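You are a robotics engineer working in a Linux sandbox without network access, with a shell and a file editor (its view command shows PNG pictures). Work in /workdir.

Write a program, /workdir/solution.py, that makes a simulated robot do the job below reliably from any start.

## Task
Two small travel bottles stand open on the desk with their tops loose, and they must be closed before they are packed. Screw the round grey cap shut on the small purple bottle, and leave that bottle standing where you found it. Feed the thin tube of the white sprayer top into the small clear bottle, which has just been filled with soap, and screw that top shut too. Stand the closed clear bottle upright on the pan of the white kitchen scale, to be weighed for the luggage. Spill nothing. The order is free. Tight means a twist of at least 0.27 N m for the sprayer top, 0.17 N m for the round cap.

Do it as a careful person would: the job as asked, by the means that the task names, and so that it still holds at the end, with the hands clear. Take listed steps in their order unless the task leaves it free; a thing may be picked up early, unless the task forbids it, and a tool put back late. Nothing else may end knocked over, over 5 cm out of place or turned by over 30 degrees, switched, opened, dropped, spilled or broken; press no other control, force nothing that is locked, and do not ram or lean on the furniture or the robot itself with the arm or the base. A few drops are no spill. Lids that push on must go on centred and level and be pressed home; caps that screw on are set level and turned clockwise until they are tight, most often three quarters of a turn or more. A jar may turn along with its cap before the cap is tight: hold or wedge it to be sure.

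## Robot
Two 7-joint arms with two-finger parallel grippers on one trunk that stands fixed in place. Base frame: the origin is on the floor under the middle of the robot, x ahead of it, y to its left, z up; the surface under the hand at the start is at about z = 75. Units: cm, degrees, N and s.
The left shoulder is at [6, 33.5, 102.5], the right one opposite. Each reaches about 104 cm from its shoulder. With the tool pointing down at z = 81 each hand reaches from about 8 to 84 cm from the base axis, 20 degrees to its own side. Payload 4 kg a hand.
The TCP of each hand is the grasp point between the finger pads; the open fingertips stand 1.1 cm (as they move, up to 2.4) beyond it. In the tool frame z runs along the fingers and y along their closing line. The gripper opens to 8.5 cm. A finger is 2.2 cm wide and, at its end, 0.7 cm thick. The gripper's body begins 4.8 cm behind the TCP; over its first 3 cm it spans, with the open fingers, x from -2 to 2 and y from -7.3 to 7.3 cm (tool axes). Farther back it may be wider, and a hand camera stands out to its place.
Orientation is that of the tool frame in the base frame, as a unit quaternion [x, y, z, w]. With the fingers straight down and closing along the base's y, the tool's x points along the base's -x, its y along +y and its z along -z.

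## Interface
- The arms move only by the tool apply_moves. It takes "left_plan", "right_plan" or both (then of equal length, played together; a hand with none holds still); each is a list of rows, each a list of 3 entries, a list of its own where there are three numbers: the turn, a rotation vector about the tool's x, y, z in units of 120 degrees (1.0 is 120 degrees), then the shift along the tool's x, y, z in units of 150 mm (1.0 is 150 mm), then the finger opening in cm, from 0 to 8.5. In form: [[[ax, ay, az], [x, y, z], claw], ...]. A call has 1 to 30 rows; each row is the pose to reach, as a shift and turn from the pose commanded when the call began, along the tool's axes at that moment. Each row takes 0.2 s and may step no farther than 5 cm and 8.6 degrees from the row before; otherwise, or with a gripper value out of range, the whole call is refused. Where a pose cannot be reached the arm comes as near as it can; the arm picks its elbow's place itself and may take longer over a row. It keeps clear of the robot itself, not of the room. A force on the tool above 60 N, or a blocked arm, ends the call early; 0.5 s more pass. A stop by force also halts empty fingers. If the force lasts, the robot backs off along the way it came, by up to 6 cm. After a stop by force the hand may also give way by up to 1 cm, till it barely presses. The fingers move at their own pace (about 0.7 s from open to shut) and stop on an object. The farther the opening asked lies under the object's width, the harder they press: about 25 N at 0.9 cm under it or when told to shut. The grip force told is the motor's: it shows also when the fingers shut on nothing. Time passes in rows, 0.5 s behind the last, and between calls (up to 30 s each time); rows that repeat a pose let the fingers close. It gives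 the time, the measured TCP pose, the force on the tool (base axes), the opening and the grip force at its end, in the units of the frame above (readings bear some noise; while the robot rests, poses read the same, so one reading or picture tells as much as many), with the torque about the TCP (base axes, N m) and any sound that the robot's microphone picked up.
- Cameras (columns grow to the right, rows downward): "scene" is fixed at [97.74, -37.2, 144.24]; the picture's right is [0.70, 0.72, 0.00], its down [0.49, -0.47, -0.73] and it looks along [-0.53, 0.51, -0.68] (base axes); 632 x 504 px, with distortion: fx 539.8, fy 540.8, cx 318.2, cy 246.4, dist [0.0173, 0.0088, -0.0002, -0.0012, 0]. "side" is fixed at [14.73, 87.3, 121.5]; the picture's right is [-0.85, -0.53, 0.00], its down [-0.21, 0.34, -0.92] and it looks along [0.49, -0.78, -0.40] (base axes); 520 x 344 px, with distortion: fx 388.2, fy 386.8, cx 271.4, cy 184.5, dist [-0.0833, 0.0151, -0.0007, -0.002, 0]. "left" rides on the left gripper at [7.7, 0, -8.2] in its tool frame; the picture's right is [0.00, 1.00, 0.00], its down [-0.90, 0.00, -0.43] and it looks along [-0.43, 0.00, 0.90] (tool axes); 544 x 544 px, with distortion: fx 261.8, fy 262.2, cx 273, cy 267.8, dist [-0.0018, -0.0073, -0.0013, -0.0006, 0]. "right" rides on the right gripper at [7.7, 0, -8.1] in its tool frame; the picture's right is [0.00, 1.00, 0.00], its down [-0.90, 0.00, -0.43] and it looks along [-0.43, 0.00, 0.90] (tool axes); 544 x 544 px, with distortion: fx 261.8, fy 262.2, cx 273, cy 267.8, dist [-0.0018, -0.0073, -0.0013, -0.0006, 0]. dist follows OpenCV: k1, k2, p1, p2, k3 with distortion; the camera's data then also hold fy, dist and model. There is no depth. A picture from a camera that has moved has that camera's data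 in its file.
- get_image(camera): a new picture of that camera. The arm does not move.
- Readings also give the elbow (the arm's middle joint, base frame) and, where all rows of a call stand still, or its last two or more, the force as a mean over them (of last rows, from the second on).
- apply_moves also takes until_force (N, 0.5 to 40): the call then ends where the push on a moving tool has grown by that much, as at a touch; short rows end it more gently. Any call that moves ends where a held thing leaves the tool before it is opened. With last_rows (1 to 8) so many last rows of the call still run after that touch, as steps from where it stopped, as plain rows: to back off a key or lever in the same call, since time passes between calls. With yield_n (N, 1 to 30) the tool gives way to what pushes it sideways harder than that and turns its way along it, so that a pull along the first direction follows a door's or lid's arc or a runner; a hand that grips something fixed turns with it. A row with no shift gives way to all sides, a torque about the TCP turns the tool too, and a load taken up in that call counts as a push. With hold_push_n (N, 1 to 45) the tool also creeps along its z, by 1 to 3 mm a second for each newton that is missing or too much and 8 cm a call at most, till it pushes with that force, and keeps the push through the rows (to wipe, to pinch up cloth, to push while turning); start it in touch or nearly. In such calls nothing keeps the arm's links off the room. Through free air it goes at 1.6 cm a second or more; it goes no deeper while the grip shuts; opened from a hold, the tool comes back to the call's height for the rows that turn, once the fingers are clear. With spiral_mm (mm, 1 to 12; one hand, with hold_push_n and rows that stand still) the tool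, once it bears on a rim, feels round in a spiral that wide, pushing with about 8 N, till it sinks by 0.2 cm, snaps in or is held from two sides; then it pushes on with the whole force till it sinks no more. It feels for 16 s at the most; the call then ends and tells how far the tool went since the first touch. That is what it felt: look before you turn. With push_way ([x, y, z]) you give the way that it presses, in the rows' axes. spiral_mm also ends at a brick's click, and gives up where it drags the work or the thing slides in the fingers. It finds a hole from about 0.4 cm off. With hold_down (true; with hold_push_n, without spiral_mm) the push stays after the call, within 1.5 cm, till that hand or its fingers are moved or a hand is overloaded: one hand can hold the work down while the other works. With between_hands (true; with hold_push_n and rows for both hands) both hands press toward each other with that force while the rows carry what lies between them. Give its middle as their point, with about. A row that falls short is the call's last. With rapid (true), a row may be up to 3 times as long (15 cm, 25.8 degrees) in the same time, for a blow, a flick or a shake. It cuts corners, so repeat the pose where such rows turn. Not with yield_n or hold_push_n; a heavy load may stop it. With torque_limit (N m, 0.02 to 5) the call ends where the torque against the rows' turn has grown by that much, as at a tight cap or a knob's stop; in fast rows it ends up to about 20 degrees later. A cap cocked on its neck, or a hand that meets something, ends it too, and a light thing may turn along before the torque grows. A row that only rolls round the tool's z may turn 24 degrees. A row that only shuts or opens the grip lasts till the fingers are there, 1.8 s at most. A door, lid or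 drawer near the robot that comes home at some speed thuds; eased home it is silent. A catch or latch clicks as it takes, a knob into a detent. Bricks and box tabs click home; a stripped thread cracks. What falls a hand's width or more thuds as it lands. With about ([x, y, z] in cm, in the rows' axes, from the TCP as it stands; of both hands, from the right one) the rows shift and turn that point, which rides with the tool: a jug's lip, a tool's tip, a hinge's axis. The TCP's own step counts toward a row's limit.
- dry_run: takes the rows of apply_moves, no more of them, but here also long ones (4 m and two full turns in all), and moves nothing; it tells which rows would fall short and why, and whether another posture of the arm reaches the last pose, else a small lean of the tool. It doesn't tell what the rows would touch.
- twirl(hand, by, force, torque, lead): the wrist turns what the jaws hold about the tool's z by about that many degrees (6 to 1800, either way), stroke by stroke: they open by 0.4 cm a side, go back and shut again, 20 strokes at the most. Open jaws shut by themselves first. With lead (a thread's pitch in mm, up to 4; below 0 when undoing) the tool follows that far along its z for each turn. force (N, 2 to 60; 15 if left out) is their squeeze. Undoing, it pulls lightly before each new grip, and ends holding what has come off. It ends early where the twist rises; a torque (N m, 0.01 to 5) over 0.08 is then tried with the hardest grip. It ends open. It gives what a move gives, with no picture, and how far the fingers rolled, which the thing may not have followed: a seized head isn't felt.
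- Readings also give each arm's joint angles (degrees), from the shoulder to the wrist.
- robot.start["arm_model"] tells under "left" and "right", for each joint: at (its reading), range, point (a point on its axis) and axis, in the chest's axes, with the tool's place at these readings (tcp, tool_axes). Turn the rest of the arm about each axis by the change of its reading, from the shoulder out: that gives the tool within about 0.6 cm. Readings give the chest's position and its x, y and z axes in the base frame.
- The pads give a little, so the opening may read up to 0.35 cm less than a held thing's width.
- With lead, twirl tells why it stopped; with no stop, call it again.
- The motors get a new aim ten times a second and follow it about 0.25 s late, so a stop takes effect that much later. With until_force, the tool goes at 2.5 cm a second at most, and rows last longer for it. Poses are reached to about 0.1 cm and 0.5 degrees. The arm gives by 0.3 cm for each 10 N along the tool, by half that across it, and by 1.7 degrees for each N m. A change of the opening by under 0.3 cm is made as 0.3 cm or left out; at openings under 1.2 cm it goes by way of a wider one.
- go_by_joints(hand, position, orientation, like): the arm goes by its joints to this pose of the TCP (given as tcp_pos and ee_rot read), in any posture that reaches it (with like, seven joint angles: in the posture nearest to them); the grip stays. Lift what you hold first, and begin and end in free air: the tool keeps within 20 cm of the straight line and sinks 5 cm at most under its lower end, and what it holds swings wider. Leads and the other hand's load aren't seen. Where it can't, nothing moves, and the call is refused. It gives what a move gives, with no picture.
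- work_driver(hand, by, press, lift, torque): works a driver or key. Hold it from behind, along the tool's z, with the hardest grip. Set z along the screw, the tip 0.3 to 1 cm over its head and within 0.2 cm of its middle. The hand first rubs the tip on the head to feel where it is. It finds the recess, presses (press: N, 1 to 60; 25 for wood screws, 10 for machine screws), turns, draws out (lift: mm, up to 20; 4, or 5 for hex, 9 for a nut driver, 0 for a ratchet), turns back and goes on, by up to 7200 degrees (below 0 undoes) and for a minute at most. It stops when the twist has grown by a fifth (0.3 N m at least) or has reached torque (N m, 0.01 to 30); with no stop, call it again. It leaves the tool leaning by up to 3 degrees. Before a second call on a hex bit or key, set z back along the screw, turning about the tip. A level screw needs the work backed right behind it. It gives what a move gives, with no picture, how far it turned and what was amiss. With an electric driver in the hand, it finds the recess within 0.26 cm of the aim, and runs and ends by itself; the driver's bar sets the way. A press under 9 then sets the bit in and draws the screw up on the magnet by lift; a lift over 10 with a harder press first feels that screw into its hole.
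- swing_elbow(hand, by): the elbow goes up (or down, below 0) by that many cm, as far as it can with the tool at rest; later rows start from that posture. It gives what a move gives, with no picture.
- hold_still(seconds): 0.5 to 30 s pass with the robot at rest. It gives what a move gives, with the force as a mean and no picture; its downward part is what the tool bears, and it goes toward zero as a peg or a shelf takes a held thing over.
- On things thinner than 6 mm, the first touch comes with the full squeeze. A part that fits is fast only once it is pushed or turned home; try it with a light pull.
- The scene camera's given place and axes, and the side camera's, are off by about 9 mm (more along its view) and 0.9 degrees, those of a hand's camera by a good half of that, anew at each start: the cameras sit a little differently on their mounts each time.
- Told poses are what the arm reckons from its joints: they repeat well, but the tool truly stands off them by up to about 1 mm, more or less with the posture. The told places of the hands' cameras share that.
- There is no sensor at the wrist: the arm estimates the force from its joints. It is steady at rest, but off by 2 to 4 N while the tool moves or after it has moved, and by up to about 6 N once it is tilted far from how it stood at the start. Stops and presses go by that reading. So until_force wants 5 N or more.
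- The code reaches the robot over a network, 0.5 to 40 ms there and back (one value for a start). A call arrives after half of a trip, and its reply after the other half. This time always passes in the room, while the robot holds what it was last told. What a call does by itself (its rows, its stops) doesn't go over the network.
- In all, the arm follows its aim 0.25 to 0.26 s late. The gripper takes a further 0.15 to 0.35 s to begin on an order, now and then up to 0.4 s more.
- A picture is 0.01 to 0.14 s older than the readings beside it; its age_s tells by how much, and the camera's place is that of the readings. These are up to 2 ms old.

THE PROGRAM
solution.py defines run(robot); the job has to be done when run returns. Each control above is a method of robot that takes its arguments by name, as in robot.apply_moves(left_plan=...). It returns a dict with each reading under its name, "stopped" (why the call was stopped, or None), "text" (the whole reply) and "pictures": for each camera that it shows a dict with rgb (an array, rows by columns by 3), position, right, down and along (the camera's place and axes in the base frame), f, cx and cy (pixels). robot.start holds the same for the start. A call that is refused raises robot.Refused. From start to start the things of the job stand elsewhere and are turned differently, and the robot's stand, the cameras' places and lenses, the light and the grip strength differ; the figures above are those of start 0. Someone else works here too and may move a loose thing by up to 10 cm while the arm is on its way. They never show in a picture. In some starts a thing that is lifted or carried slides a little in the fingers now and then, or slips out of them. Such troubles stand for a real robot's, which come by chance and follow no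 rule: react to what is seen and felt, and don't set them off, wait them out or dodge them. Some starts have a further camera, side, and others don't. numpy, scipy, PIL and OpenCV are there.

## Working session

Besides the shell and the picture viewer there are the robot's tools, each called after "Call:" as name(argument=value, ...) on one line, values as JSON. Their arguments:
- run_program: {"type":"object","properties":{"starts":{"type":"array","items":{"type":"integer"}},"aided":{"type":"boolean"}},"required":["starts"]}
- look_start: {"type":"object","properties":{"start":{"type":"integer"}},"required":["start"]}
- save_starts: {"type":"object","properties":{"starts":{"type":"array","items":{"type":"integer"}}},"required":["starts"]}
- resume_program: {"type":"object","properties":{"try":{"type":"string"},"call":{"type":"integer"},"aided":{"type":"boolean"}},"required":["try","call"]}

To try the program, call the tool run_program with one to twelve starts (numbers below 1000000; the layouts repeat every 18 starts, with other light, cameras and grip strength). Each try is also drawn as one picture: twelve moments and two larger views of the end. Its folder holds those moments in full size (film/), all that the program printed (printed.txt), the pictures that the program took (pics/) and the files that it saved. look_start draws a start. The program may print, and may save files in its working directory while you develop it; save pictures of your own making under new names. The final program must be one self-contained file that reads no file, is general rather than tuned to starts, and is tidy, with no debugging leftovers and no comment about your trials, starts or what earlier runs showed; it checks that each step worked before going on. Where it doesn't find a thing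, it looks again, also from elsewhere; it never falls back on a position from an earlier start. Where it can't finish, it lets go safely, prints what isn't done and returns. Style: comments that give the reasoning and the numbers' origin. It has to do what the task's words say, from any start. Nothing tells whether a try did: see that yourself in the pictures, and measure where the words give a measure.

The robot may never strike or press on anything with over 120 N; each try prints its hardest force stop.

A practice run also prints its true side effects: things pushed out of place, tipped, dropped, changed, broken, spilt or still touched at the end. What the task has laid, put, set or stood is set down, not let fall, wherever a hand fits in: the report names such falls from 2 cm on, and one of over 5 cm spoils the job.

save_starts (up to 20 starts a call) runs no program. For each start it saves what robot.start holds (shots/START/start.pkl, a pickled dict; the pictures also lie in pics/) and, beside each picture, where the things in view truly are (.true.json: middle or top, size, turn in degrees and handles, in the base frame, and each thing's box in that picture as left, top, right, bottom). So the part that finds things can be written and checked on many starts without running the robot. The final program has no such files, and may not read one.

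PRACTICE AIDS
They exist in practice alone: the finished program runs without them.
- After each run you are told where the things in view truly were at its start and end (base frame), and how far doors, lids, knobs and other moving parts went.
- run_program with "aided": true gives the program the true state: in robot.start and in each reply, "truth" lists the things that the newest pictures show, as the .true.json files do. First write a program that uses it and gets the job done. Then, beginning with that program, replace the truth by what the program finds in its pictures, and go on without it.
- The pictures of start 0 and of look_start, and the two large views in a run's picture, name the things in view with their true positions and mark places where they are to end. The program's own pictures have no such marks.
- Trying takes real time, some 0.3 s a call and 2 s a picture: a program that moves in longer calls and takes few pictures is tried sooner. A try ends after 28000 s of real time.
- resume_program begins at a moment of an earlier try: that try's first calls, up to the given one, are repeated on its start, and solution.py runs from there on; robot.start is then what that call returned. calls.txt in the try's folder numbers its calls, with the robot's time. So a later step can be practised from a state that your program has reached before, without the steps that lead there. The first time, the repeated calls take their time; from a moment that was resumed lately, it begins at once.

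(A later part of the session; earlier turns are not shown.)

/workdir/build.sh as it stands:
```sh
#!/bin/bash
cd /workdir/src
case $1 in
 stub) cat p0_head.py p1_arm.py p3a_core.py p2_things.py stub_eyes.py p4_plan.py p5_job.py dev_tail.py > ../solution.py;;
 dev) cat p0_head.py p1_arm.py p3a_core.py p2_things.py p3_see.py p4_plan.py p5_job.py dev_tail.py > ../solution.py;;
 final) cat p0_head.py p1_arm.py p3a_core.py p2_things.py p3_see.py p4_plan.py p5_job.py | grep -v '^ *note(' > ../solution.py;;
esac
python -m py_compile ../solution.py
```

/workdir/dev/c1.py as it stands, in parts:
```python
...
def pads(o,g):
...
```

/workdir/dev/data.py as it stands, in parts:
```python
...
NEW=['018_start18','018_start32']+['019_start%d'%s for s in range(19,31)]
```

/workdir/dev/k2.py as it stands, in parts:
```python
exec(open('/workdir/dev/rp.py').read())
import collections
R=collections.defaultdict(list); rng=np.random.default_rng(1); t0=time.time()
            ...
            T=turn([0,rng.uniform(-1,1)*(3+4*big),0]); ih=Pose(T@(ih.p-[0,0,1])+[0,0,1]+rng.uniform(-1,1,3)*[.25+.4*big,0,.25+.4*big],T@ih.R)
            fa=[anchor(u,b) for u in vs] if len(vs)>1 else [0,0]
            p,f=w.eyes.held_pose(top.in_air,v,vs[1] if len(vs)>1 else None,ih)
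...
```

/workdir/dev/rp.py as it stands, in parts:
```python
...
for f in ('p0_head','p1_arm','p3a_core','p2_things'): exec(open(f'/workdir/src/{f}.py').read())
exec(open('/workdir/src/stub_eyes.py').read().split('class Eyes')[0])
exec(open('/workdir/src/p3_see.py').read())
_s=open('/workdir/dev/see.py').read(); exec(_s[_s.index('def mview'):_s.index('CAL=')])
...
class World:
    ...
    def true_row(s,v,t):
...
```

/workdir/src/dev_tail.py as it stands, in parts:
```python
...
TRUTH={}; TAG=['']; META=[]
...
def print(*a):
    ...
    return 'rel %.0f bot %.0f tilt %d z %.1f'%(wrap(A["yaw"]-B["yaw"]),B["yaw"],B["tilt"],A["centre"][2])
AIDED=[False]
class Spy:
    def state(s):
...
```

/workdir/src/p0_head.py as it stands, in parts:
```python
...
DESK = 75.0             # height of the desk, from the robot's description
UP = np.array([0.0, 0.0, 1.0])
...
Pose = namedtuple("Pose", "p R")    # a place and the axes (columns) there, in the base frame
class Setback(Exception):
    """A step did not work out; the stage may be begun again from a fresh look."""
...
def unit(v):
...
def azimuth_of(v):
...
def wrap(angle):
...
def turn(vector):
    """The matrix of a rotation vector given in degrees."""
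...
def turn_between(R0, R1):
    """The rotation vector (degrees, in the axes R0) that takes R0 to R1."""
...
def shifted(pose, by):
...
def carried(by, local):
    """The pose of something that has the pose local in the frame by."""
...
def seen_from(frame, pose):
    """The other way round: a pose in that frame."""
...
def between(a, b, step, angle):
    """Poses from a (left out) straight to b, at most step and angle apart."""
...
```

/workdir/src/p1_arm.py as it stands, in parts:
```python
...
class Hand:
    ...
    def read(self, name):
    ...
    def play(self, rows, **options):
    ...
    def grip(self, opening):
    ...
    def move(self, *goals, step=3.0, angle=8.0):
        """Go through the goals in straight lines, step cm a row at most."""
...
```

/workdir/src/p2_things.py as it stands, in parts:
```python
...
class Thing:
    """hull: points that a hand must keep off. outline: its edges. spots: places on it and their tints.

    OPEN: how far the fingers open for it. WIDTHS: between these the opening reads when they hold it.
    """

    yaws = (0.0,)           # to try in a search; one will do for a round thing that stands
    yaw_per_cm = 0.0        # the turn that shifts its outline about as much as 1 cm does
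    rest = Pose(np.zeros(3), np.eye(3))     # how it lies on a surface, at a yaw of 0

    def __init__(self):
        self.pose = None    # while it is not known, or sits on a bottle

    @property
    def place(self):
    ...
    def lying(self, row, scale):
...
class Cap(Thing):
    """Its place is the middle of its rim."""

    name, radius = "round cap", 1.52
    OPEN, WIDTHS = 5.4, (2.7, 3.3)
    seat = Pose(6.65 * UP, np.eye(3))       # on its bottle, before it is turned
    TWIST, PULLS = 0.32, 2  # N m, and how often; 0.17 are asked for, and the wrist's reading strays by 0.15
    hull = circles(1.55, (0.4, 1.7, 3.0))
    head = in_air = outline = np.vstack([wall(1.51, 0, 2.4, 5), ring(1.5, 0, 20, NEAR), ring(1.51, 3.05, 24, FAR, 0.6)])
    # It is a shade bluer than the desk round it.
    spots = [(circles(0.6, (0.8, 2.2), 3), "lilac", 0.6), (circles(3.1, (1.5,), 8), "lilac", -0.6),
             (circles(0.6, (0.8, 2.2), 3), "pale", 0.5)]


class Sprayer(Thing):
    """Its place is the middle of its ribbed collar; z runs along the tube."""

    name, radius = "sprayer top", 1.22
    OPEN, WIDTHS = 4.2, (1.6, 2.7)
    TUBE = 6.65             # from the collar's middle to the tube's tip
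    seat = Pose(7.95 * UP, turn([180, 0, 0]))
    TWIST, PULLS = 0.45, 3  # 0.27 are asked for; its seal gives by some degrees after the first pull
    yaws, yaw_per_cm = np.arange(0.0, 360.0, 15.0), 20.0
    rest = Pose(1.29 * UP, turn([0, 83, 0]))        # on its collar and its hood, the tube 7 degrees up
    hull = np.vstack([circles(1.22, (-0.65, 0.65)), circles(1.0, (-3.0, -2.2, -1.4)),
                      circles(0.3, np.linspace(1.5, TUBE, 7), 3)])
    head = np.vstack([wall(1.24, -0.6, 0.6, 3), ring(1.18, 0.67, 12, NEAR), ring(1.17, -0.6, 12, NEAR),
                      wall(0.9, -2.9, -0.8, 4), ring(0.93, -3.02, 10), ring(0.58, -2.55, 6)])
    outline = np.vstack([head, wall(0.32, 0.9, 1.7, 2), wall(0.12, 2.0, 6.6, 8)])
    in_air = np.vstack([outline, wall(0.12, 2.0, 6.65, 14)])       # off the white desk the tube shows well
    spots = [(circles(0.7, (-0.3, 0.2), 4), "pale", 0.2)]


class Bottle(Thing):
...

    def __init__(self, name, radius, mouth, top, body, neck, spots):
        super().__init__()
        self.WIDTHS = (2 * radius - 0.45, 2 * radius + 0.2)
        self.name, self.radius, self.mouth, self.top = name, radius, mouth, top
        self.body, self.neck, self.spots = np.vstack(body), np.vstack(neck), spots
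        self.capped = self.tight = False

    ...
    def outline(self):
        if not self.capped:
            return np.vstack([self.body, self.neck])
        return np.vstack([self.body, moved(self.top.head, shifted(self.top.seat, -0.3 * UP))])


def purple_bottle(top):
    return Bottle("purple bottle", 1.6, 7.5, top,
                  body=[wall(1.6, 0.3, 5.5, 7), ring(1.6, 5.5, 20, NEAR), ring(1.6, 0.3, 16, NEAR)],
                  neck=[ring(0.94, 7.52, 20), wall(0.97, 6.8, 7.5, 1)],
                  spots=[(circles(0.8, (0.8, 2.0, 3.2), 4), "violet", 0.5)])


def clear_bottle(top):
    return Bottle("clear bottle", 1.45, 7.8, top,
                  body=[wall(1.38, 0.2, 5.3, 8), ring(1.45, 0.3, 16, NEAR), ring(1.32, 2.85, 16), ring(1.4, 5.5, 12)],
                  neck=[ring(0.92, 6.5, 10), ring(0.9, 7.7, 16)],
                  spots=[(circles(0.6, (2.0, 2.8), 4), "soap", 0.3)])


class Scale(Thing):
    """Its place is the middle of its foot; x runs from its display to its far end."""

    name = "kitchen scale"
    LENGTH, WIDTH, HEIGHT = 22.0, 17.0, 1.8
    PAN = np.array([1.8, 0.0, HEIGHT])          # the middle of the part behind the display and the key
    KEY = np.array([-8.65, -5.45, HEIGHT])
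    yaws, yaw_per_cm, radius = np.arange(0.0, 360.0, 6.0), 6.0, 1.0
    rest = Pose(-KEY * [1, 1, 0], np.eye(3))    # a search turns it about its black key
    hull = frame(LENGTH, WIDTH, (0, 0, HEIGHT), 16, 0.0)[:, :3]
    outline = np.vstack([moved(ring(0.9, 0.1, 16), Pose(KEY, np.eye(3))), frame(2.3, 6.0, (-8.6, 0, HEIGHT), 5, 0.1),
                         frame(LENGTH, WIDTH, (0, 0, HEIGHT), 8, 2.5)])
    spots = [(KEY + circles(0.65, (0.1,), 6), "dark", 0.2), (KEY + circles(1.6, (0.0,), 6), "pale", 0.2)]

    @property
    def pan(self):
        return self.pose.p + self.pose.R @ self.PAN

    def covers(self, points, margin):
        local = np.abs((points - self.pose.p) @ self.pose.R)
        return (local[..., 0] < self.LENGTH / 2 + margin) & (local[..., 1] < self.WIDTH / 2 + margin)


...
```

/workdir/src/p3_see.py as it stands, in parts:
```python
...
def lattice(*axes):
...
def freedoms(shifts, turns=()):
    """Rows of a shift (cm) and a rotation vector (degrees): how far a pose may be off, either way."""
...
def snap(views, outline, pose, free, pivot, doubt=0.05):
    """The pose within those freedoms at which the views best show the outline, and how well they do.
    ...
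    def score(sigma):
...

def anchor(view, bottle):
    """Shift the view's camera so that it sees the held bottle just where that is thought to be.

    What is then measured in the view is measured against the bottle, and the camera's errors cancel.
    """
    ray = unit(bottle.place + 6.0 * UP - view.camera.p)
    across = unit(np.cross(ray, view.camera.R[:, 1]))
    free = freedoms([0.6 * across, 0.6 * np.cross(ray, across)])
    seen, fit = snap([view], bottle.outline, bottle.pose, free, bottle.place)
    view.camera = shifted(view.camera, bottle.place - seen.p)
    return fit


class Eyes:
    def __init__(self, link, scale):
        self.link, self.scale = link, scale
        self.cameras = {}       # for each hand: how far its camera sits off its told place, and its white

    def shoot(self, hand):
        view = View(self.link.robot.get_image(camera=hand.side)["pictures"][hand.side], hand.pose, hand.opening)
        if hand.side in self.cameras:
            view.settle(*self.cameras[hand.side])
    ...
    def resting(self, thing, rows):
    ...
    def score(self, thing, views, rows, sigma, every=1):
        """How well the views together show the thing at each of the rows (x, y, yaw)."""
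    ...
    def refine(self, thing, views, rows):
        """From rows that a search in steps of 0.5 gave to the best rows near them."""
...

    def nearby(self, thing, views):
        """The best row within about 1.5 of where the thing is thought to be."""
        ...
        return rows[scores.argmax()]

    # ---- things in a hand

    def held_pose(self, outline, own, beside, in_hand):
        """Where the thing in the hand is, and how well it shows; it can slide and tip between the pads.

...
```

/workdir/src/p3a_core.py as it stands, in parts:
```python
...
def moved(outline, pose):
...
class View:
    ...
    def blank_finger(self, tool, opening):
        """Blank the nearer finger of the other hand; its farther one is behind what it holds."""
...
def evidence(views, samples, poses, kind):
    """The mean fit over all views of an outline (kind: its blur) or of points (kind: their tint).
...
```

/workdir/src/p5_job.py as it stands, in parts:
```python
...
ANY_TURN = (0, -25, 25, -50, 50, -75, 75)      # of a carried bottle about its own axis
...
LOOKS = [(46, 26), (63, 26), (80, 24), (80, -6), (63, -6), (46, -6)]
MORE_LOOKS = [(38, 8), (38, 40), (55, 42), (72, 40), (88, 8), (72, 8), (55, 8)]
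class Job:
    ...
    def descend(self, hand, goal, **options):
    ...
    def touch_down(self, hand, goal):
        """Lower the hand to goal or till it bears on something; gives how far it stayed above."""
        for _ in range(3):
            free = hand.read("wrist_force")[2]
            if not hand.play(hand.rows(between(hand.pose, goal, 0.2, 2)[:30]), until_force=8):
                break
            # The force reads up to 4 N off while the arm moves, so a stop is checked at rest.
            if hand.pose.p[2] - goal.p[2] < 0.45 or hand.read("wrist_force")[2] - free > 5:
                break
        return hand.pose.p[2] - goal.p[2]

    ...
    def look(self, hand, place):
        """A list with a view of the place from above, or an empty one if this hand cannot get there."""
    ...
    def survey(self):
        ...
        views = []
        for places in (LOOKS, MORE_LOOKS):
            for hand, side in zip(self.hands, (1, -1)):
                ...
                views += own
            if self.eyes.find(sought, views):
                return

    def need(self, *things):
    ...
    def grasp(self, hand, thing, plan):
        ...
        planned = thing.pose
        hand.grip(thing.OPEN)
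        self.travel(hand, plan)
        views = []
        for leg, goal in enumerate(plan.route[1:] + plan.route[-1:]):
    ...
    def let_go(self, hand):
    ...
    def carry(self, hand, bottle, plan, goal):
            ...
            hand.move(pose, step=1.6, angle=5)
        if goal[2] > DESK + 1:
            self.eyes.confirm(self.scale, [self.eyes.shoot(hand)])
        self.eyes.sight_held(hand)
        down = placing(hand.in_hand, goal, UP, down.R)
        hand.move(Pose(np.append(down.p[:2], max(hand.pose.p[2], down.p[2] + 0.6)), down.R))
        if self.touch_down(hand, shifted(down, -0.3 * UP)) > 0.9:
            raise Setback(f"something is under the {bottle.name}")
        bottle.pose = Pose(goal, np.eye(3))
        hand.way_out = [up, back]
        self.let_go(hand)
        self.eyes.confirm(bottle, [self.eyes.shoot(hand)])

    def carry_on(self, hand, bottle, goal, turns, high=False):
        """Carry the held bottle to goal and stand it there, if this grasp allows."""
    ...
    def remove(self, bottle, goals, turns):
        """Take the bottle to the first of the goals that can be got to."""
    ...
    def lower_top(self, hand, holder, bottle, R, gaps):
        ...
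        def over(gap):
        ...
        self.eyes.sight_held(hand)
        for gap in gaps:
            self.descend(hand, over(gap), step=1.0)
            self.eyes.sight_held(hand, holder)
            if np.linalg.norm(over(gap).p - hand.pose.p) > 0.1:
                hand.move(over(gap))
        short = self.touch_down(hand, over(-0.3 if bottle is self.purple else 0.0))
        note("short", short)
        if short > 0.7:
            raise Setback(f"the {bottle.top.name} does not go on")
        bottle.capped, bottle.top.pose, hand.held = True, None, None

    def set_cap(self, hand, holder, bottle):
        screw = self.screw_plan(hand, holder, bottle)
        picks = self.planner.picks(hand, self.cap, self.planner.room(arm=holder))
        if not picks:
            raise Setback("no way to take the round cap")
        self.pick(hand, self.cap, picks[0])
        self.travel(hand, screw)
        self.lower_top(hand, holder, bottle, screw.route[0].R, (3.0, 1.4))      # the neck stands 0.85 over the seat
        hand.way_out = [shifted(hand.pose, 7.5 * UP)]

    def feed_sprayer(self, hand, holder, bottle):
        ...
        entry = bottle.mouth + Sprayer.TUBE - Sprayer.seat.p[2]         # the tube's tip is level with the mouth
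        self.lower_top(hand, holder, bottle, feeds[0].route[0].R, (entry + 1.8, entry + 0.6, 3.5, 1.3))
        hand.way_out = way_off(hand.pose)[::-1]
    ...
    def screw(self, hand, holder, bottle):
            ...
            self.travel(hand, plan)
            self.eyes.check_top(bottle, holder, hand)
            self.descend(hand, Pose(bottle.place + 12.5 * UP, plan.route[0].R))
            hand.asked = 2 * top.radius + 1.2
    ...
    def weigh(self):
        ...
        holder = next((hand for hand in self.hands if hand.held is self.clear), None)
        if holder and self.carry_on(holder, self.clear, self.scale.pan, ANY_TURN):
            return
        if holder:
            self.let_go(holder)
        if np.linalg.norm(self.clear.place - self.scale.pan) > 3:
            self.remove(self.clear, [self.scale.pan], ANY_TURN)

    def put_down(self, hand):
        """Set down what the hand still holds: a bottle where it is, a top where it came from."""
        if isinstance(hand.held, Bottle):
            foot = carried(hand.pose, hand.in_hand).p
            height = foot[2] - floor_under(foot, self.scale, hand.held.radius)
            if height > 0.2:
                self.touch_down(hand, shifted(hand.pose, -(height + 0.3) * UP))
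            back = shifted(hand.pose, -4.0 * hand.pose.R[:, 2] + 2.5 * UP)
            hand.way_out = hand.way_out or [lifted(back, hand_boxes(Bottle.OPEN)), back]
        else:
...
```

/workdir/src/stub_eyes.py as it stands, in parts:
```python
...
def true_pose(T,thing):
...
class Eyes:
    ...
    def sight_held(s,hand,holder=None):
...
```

View /tmp/a.png

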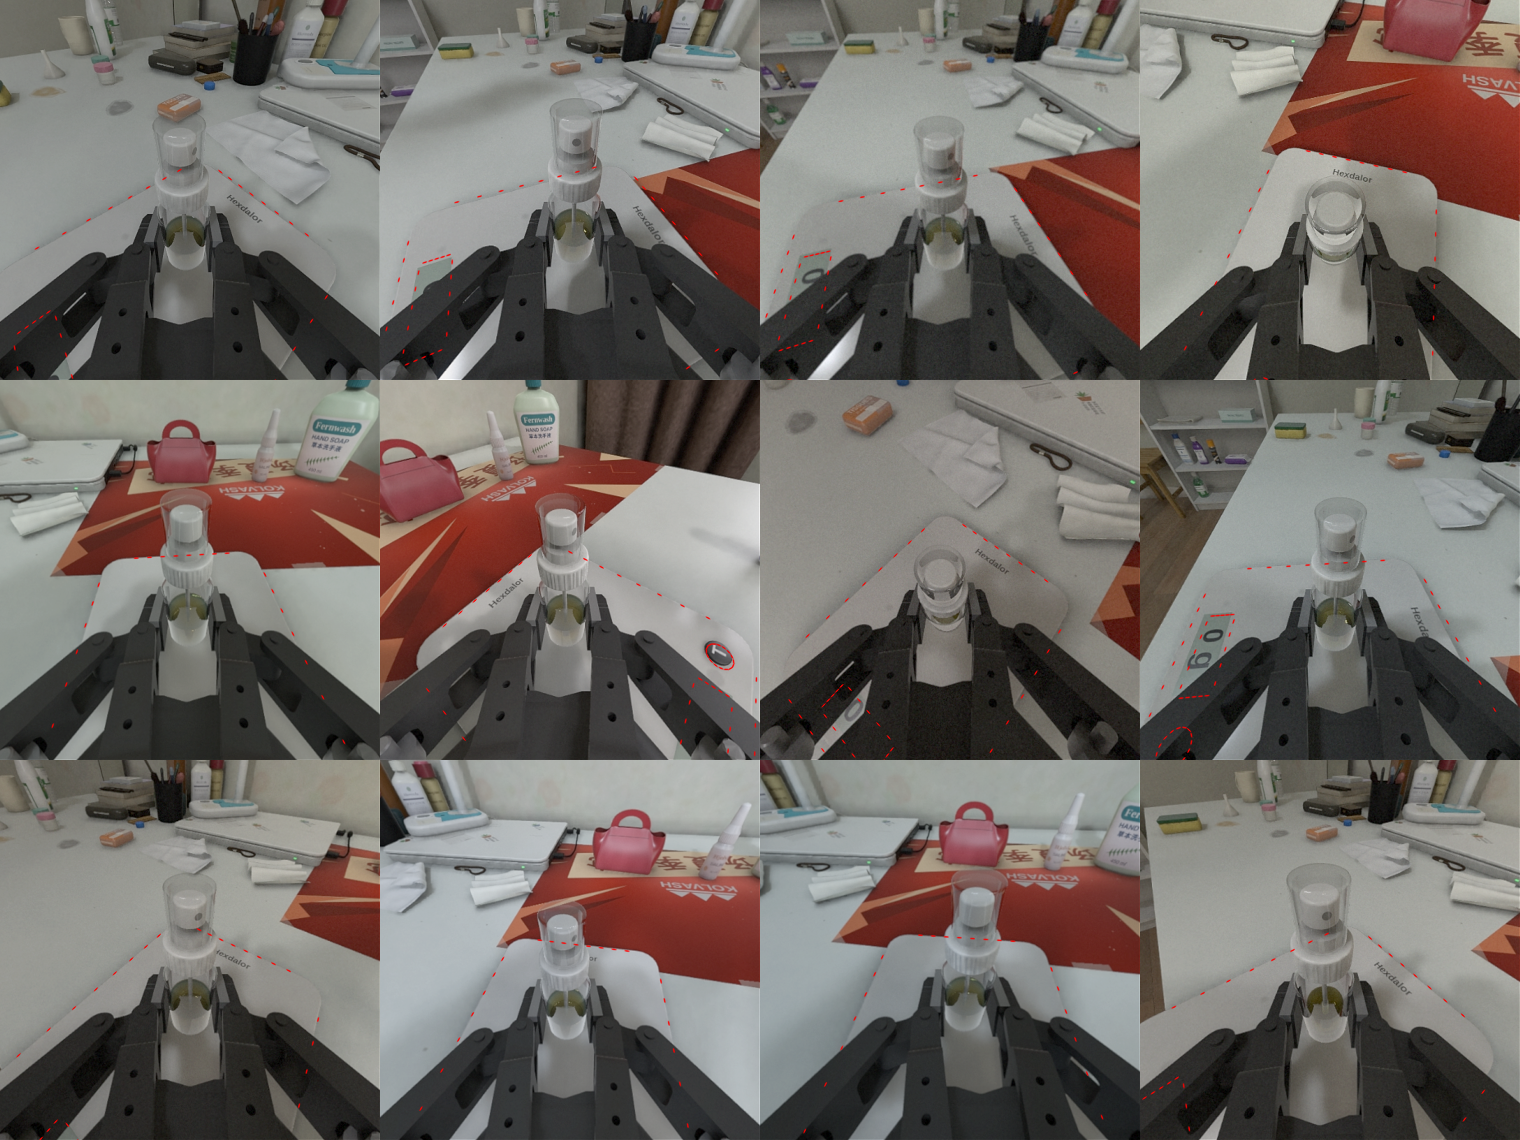

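```bash
cd /workdir; python - <<'E'
def sub(f,*pairs):
    s=open(f).read()
    for a,b in pairs:
        assert s.count(a)==1,(f,a,s.count(a))
        s=s.replace(a,b)
    open(f,'w').write(s)

sub('src/p2_things.py',
('''    OPEN: how far the fingers open for it. WIDTHS: between these the opening reads when they hold it.
''','''    OPEN: how far the fingers open for it. WIDTHS: between these the opening reads when they hold it.
    FOUND, STILL_THERE: the least verdicts of a search of the desk and of a close look; they lie
    between what the thing itself scores and what anything else on the desk does.
'''),
('''    OPEN, WIDTHS = 5.4, (2.7, 3.3)
''','''    OPEN, WIDTHS = 5.4, (2.7, 3.3)
    FOUND, STILL_THERE = 0.97, 0.68
'''),
('''before it is turned
''','''before it is turned
    SINK = 0.28                             # how far the thread then takes it down
'''),
('''    OPEN, WIDTHS = 4.2, (1.6, 2.7)
''','''    OPEN, WIDTHS = 4.2, (1.6, 2.7)
    FOUND, STILL_THERE = 0.6, 0.47
'''),
('''    seat = Pose(7.95 * UP, turn([180, 0, 0]))
''','''    seat, SINK = Pose(7.9 * UP, turn([180, 0, 0])), 0.42
'''),
('''top, body, neck, spots):
        super().__init__()
''','''top, body, neck, spots, verdicts):
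        super().__init__()
        self.FOUND, self.STILL_THERE = verdicts
'''),
('''        return np.vstack([self.body, moved(self.top.head, shifted(self.top.seat, -0.3 * UP))])''',
'''        return np.vstack([self.body, moved(self.top.head, shifted(self.top.seat, -self.tight * self.top.SINK * UP))])'''),
('"violet", 0.5)])','"violet", 0.5)], verdicts=(0.72, 0.55))'),
('"soap", 0.3)])','"soap", 0.3)], verdicts=(0.55, 0.43))'),
('''    LENGTH, WIDTH, HEIGHT = 22.0, 17.0, 1.8
''','''    LENGTH, WIDTH, HEIGHT = 22.0, 17.0, 1.8
    FOUND, STILL_THERE = 0.75, 0.5
'''))

sub('src/p3_see.py',
('''    seen, fit = snap([view], bottle.outline, bottle.pose, free, bottle.place)
    view.camera = shifted(view.camera, bottle.place - seen.p)
    return fit
''','''    seen, _ = snap([view], outline, bottle.pose, free, bottle.place)
    view.camera = shifted(view.camera, bottle.place - seen.p)
'''),
('def anchor(view, bottle):','def anchor(view, bottle, outline):'),
('''and its white
''','''and its white
        self.doubts = []        # things and the places where a close look did not bear them out
'''),
('''    # ---- things in a hand
''','''    def doubted(self, thing, row):
        return sum(other is thing and np.linalg.norm(place - row[:2]) < 1.0 for other, place in self.doubts)

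    def search(self, thing, views, others):
        """The best row for the thing on the whole desk, clear of the others, and its verdict."""
        places = lattice(np.arange(28.0, 102.0, 0.5), np.arange(-52.0, 62.0, 0.5), [0.0])
        for other in others:
            if other is not self.scale:
                places = places[np.linalg.norm(places[:, :2] - other.place[:2], axis=1) > other.radius + 0.5]
        if len(thing.yaws) > 1:     # its first spots do not hang on the yaw, and rule out most places
            points, tint, _ = thing.spots[0]
            places = places[evidence(views, points, self.resting(thing, places), tint) > 0.25]
        rows = (places[:, None] + np.outer(thing.yaws, UP)).reshape(-1, 3)
        if not len(rows):
            return None, 0.0
        rough = np.concatenate([self.score(thing, views, part, 3.0, 3) for part in np.array_split(rows, len(thing.yaws))])
        rows, _ = self.refine(thing, views, rows[np.argsort(-rough)[:20000]])
        verdicts = [self.verdict(thing, views, row) for row in rows]
        best = np.argmax([verdict - 0.08 * self.doubted(thing, row) for row, verdict in zip(rows, verdicts)])
        note("search", thing.name, rows[best].round(2), np.sort(verdicts)[::-1][:3].round(2), err(thing, rows[best]))
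        return rows[best], verdicts[best]

    def find(self, things, views, leniency):
        """Give each thing its pose, or None where the views do not show it."""
        for thing in things:
            thing.pose = None
        for thing in things:
            row, verdict = self.search(thing, views, [other for other in things if other.pose is not None])
            if verdict > thing.FOUND * leniency:
                thing.pose = thing.lying(row, None if thing is self.scale else self.scale)

    def confirm(self, thing, views):
        """Check in the last view that the thing is still where it was, and place it better from all.

        A place that was doubted before and then found again by a search needs less proof.
        """
        was, row = thing.row(thing.pose), self.nearby(thing, views)
        verdict = self.verdict(thing, views[-1:], row)
        note("confirm", thing.name, "%.2f" % verdict, (row - was).round(2), err(thing, row))
        if verdict < thing.STILL_THERE - 0.1 * self.doubted(thing, was):
            self.doubts.append((thing, was[:2]))
            raise Setback(f"the {thing.name} is not where it was")
        thing.pose = thing.lying(row, None if thing is self.scale else self.scale)

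    # ---- things in a hand

    def sight_stood(self, hand):
        """Place the bottle that the hand has just shut on: the pads have centred it between them."""
        bottle, tool = hand.held, hand.pose
        across = tool.R[:, 1]
        along = unit(np.cross(across, UP))
        pose = shifted(bottle.pose, -((bottle.place - tool.p) @ across) * across)
        seen, fit = snap([self.shoot(hand)], bottle.outline, pose, freedoms([0.6 * along, 0.3 * across]), pose.p)
        bottle.pose = shifted(pose, ((seen.p - pose.p) @ along) * along)
        hand.in_hand = seen_from(tool, bottle.pose)
        note("stood", "%.2f" % fit, err(bottle, bottle.place))

    def sight_carried(self, hand):
        """See whether the bottle has slid or tipped between the pads."""
        pose, fit = self.held_pose(hand.held.outline, self.shoot(hand), None, hand.in_hand)
        note("carried", "%.2f" % fit, (seen_from(hand.pose, pose).p - hand.in_hand.p).round(2), pose.R[:, 2].round(2))
        hand.in_hand = seen_from(hand.pose, pose)

    def pair(self, *hands):
        """The views of two hands that work together, each without the other's finger."""
        views = [self.shoot(hand) for hand in hands]
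        for view, other in zip(views, hands[::-1]):
            view.blank_finger(other.pose, other.opening)
        return views

    def sight_top(self, hand, holder):
        """Measure the top in the hand against the bottle in the holder."""
        own, beside = self.pair(hand, holder)
        for view in (own, beside):
            anchor(view, holder.held, holder.held.outline)
        pose, fit = self.held_pose(hand.held.in_air, own, beside, hand.in_hand)
        note("top", "%.2f" % fit, (seen_from(hand.pose, pose).p - hand.in_hand.p).round(2), pose.R[:, 2].round(2), err2(hand.held, holder.held, pose))
        if fit < 0.3:
            raise Setback(f"the {hand.held.name} does not sit in the fingers as it should")
        hand.in_hand = seen_from(hand.pose, pose)

    def check_top(self, holder, hand):
        """Check from the holder's side that the top sits on the neck, centred and level."""
        bottle, view = holder.held, self.shoot(holder)
        view.blank_finger(hand.pose, hand.opening)
        anchor(view, bottle, bottle.body)
        across, seat = holder.pose.R[:, 1], carried(bottle.pose, bottle.top.seat)
        free = freedoms([0.8 * across, 1.0 * UP], [12 * np.cross(across, UP)])
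        pose, fit = snap([view], bottle.top.head, seat, free, seat.p)
        off, tilt = pose.p - seat.p, np.linalg.norm(turn_between(seat.R, pose.R))
        note("check_top", "%.2f" % fit, off.round(2), "%.1f" % tilt)
        if fit < 0.25:
            bottle.capped = False
            raise Setback(f"the {bottle.top.name} is not on its bottle")
        return abs(off @ across) < 0.45 and off[2] < 0.55 and tilt < 7
'''))

sub('src/p5_job.py',
('''        for _ in range(3):
            free = hand.read("wrist_force")[2]
            if not hand.play(hand.rows(between(hand.pose, goal, 0.2, 2)[:30]), until_force=8):
                break
            # The force reads up to 4 N off while the arm moves, so a stop is checked at rest.
            if hand.pose.p[2] - goal.p[2] < 0.45 or hand.read("wrist_force")[2] - free > 5:
                break
''','''        for _ in range(8):
            before, way = hand.pose.p[2], between(hand.pose, goal, 0.2, 2)
            stopped = hand.play(hand.rows(way[:30]), until_force=8)
            # The force reads up to 4 N off while the arm moves, so a stop counts once it recurs.
            if hand.pose.p[2] - goal.p[2] < (0.45 if stopped else 0.15) or before - hand.pose.p[2] < 0.15:
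                break
'''),
('''        for places in (LOOKS, MORE_LOOKS):''','''        for places, leniency in ((LOOKS, 1.0), (MORE_LOOKS, 0.85)):'''),
('''            if self.eyes.find(sought, views):
                return
''','''            self.eyes.find(sought, views, leniency)
            if all(thing.pose is not None for thing in sought):
                return
'''),
('''            hand.grip(thing.OPEN)
            raise Setback(f"the fingers did''','''            hand.grip(thing.OPEN)
            self.eyes.doubts += [(thing, thing.row(thing.pose)[:2])] * 2
            raise Setback(f"the fingers did'''),
('''        if goal[2] > DESK + 1:
            self.eyes.confirm(self.scale, [self.eyes.shoot(hand)])
        self.eyes.sight_held(hand)
''','''        self.eyes.sight_carried(hand)
'''),
('''        if self.touch_down(hand, shifted(down, -0.3 * UP)) > 0.9:
            raise Setback(f"something is under the {bottle.name}")
        bottle.pose = Pose(goal, np.eye(3))
        hand.way_out = [up, back]
        self.let_go(hand)
        self.eyes.confirm(bottle, [self.eyes.shoot(hand)])
''','''        # Feel for the floor right down to the desk, in case the scale has been moved away.
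        floor = DESK - 0.7 + self.touch_down(hand, shifted(down, (DESK - 0.7 - goal[2]) * UP))
        note("floor", floor - goal[2])
        bottle.pose = Pose(goal, np.eye(3))
        hand.way_out = [up, back]
        self.let_go(hand)
        if abs(floor - goal[2]) > 0.9:
            raise Setback(f"the {bottle.name} did not come to stand where it should")
        self.eyes.confirm(bottle, [self.eyes.shoot(hand)])
'''),
('''        self.eyes.sight_held(hand)
        for gap in gaps:
            self.descend(hand, over(gap), step=1.0)
            self.eyes.sight_held(hand, holder)
            if np.linalg.norm(over(gap).p - hand.pose.p) > 0.1:
                hand.move(over(gap))
        short = self.touch_down(hand, over(-0.3 if bottle is self.purple else 0.0))
        note("short", short)
        if short > 0.7:
            raise Setback(f"the {bottle.top.name} does not go on")
''','''        for gap in gaps:
            self.descend(hand, over(gap), step=1.0)
            for _ in range(3):
                self.eyes.sight_top(hand, holder)
                off = np.linalg.norm(over(gap).p - hand.pose.p)
                if off > 0.05:
                    hand.move(over(gap), step=1.0)
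                if off < 0.5:
                    break
        hand.way_out.append(hand.pose)
        short = self.touch_down(hand, over(-0.3)) - 0.3
        if short > 1.4:             # on the neck's rim the cap stands 0.85 over its seat, the collar 0.55
            raise Setback(f"the {bottle.top.name} does not go on")
        # The collar has only 0.15 of play on the neck, which is less than the cameras can promise.
        said = hand.play([[[0, 0, 0], [0, 0, 0], hand.asked]] * 3, hold_push_n=8, spiral_mm=6,
                  push_way=(-UP @ hand.pose.R).tolist())
        note("short", short, (hand.pose.p - over(0).p).round(2), said)
        if hand.opening < bottle.top.WIDTHS[0] or hand.pose.p[2] - over(0).p[2] > 0.5:
            raise Setback(f"the {bottle.top.name} does not go on")
'''),
('(3.0, 1.4))      # the neck stands 0.85 over the seat','(3.0,))      # lower down the cap hides the neck'),
('(entry + 1.8, entry + 0.6, 3.5, 1.3)','(entry + 2.0, entry + 0.7)'),
('''            self.eyes.check_top(bottle, holder, hand)
            self.descend''','''            self.eyes.check_top(holder, hand)
            self.descend'''),
('''        self.eyes.check_top(bottle, holder, hand)
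        bottle.tight = True''','''        if not self.eyes.check_top(holder, hand):
            raise Setback(f"the {top.name} sits askew")
        bottle.tight = True'''),
('''            self.remove(self.clear, [self.scale.pan], ANY_TURN)
''','''            self.remove(self.clear, [self.scale.pan], ANY_TURN)

    def check_weighing(self):
        """Look from above whether the scale is still where the bottle was stood."""
        for hand in sorted(self.hands, key=lambda hand: np.linalg.norm(hand.pose.p - self.scale.pan)):
            views = self.look(hand, self.scale.place)
            if views:
                self.eyes.confirm(self.scale, views)
                self.eyes.confirm(self.clear, views)
                return
'''),
('''        if holder and self.carry_on(holder, self.clear, self.scale.pan, ANY_TURN):
            return
        if holder:
            self.let_go(holder)
''','''        if holder and not self.carry_on(holder, self.clear, self.scale.pan, ANY_TURN):
            self.let_go(holder)
'''),
('''            self.remove(self.clear, [self.scale.pan], ANY_TURN)

''','''            self.remove(self.clear, [self.scale.pan], ANY_TURN)
            self.check_weighing()
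        elif holder:
            self.check_weighing()

'''))

s=open('src/stub_eyes.py').read()
tp=s[:s.index('class Eyes')]
d=open('src/dev_tail.py').read()
d=d.replace("AIDED=[False]\n","AIDED=[False]\n"+tp+'''def err(thing,row):
    if not AIDED[0]: return ''
    try: p,a=true_pose(TRUTH,thing)
    except KeyError: return '?'
    if thing.name=='kitchen scale': p=np.array(TRUTH['kitchen scale tare button']['centre'])
    return 'err %s'%(row[:2]-p[:2]).round(2)+(' %.0f'%wrap(row[2]-azimuth_of(a)) if thing.name=='sprayer top' else '')
def err2(top,bottle,pose):
    if not AIDED[0]: return ''
    p,a=true_pose(TRUTH,top); b,_=true_pose(TRUTH,bottle); e=pose.p-bottle.place-(p-b)
    return 'err %s tip %s'%(e.round(2),(e+6.65*(pose.R[:,2]-a))[:2].round(2))
''')
open('src/dev_tail.py','w').write(d)
E
grep -n "def weigh" -A22 src/p5_job.py; sed -i "s/anchor(u,b)/anchor(u,b,b.outline) or 0/" dev/k2.py; sed -i "s/^def note.*/def note(*a): pass\ndef err(*a): return ''\nerr2=err/" dev/rp.py
cat > dev/f3.py <<'E'
exec(open('/workdir/dev/rp.py').read())
for run in NEW[int(sys.argv[1])::2]:
    w=World(run,lambda m:m['i']<12); v=w.views[-1]; t0=time.process_time(); o=[]
    def note(_,n,row,ver,e):
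        t=w.by[n]; d=row-w.true_row(v,t); o.append('%s %.2f/%d %s'%(n[:3],np.linalg.norm(d[:2]),wrap(d[2]),ver[:2]))
    w.eyes.find(w.things,w.views,1.0)
    print(run[-2:],'%.0fs'%(time.process_time()-t0),' | '.join(o),[t.name for t in w.things if t.pose is None],flush=True)
E
export OMP_NUM_THREADS=1; python dev/f3.py 0 & python dev/f3.py 1; wait
```

```text
325:    def weigh(self):
326-        if not self.clear.tight:
327-            raise Unfinished("it is not closed")
328-        self.need(self.clear, self.scale)
329-        holder = next((hand for hand in self.hands if hand.held is self.clear), None)
330-        if holder and not self.carry_on(holder, self.clear, self.scale.pan, ANY_TURN):
331-            self.let_go(holder)
332-        if np.linalg.norm(self.clear.place - self.scale.pan) > 3:
333-            self.remove(self.clear, [self.scale.pan], ANY_TURN)
334-            self.check_weighing()
335-        elif holder:
336-            self.check_weighing()
337-
338-    def check_weighing(self):
339-        """Look from above whether the scale is still where the bottle was stood."""
340-        for hand in sorted(self.hands, key=lambda hand: np.linalg.norm(hand.pose.p - self.scale.pan)):
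341-            views = self.look(hand, self.scale.place)
342-            if views:
343-                self.eyes.confirm(self.scale, views)
344-                self.eyes.confirm(self.clear, views)
345-                return
346-
347-    def put_down(self, hand):
32 20s kit 0.04/0 [1.26 0.6 ] | pur 0.26/0 [1.2  1.17] | cle 0.21/0 [1.05 1.05] | spr 0.21/0 [0.72 0.55] | rou 0.08/0 [1.41 1.37] []
18 21s kit 0.03/0 [1.34 1.14] | pur 0.07/0 [1.17 1.16] | cle 0.04/0 [0.82 0.82] | spr 0.08/0 [0.93 0.85] | rou 0.21/0 [1.27 1.25] []
20 21s kit 0.06/0 [1.16 0.7 ] | pur 0.03/0 [1.17 1.17] | cle 0.12/0 [0.89 0.88] | spr 0.06/0 [0.87 0.58] | rou 0.19/0 [1.34 1.33] []
19 21s kit 0.17/0 [1.26 0.7 ] | pur 0.00/0 [1.27 1.27] | cle 0.05/0 [0.83 0.53] | spr 0.02/1 [0.89 0.61] | rou 0.03/0 [1.4 1.4] []
22 19s kit 0.13/0 [1.28 0.64] | pur 0.32/0 [1.31 1.31] | cle 0.02/0 [0.9 0.9] | spr 0.02/0 [0.93 0.93] | rou 0.12/0 [1.47 1.47] []
21 20s kit 0.24/0 [1.23 0.7 ] | pur 0.37/0 [1.36 1.33] | cle 0.18/0 [0.87 0.59] | spr 0.22/0 [0.98 0.96] | rou 0.17/0 [1.43 1.42] []
24 22s kit 0.38/0 [1.22 1.21] | pur 0.05/0 [1.22 1.22] | cle 0.09/0 [0.89 0.88] | spr 0.12/0 [0.86 0.65] | rou 0.04/0 [1.34 1.34] []
23 20s kit 0.16/0 [1.2  0.65] | pur 0.10/0 [1.34 1.33] | cle 0.07/0 [0.92 0.63] | spr 0.12/0 [0.91 0.85] | rou 0.25/0 [1.41 1.4 ] []
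26 22s kit 0.17/0 [1.18 1.18] | pur 0.11/0 [1.32 1.32] | cle 0.21/0 [0.78 0.52] | spr 0.18/0 [0.84 0.63] | rou 0.19/0 [1.14 1.13] []
25 23s kit 0.18/0 [1.26 0.64] | pur 0.21/0 [1.16 1.16] | cle 0.13/0 [0.82 0.81] | spr 0.22/0 [0.88 0.86] | rou 0.18/0 [1.24 1.22] []
28 22s kit 0.13/0 [1.23 0.65] | pur 0.21/0 [1.31 1.31] | cle 0.26/0 [0.84 0.84] | spr 0.17/1 [0.92 0.62] | rou 0.23/0 [1.44 1.44] []
27 22s kit 0.08/0 [1.37 0.69] | pur 0.13/0 [1.36 1.28] | cle 0.11/0 [1.05 1.04] | spr 0.05/0 [0.93 0.68] | rou 0.05/0 [1.39 1.39] []
30 21s kit 0.04/0 [1.27 0.74] | pur 0.14/0 [1.32 1.32] | cle 0.09/0 [0.86 0.86] | spr 0.20/0 [0.98 0.98] | rou 0.21/0 [1.38 1.38] []
29 22s kit 0.01/0 [1.32 0.7 ] | pur 0.18/0 [1.28 1.26] | cle 0.01/0 [0.88 0.52] | spr 0.07/1 [0.91 0.64] | rou 0.18/0 [1.38 1.38] []
```

```bash
cd /workdir; ./build.sh dev
```

```text
(no output)
```

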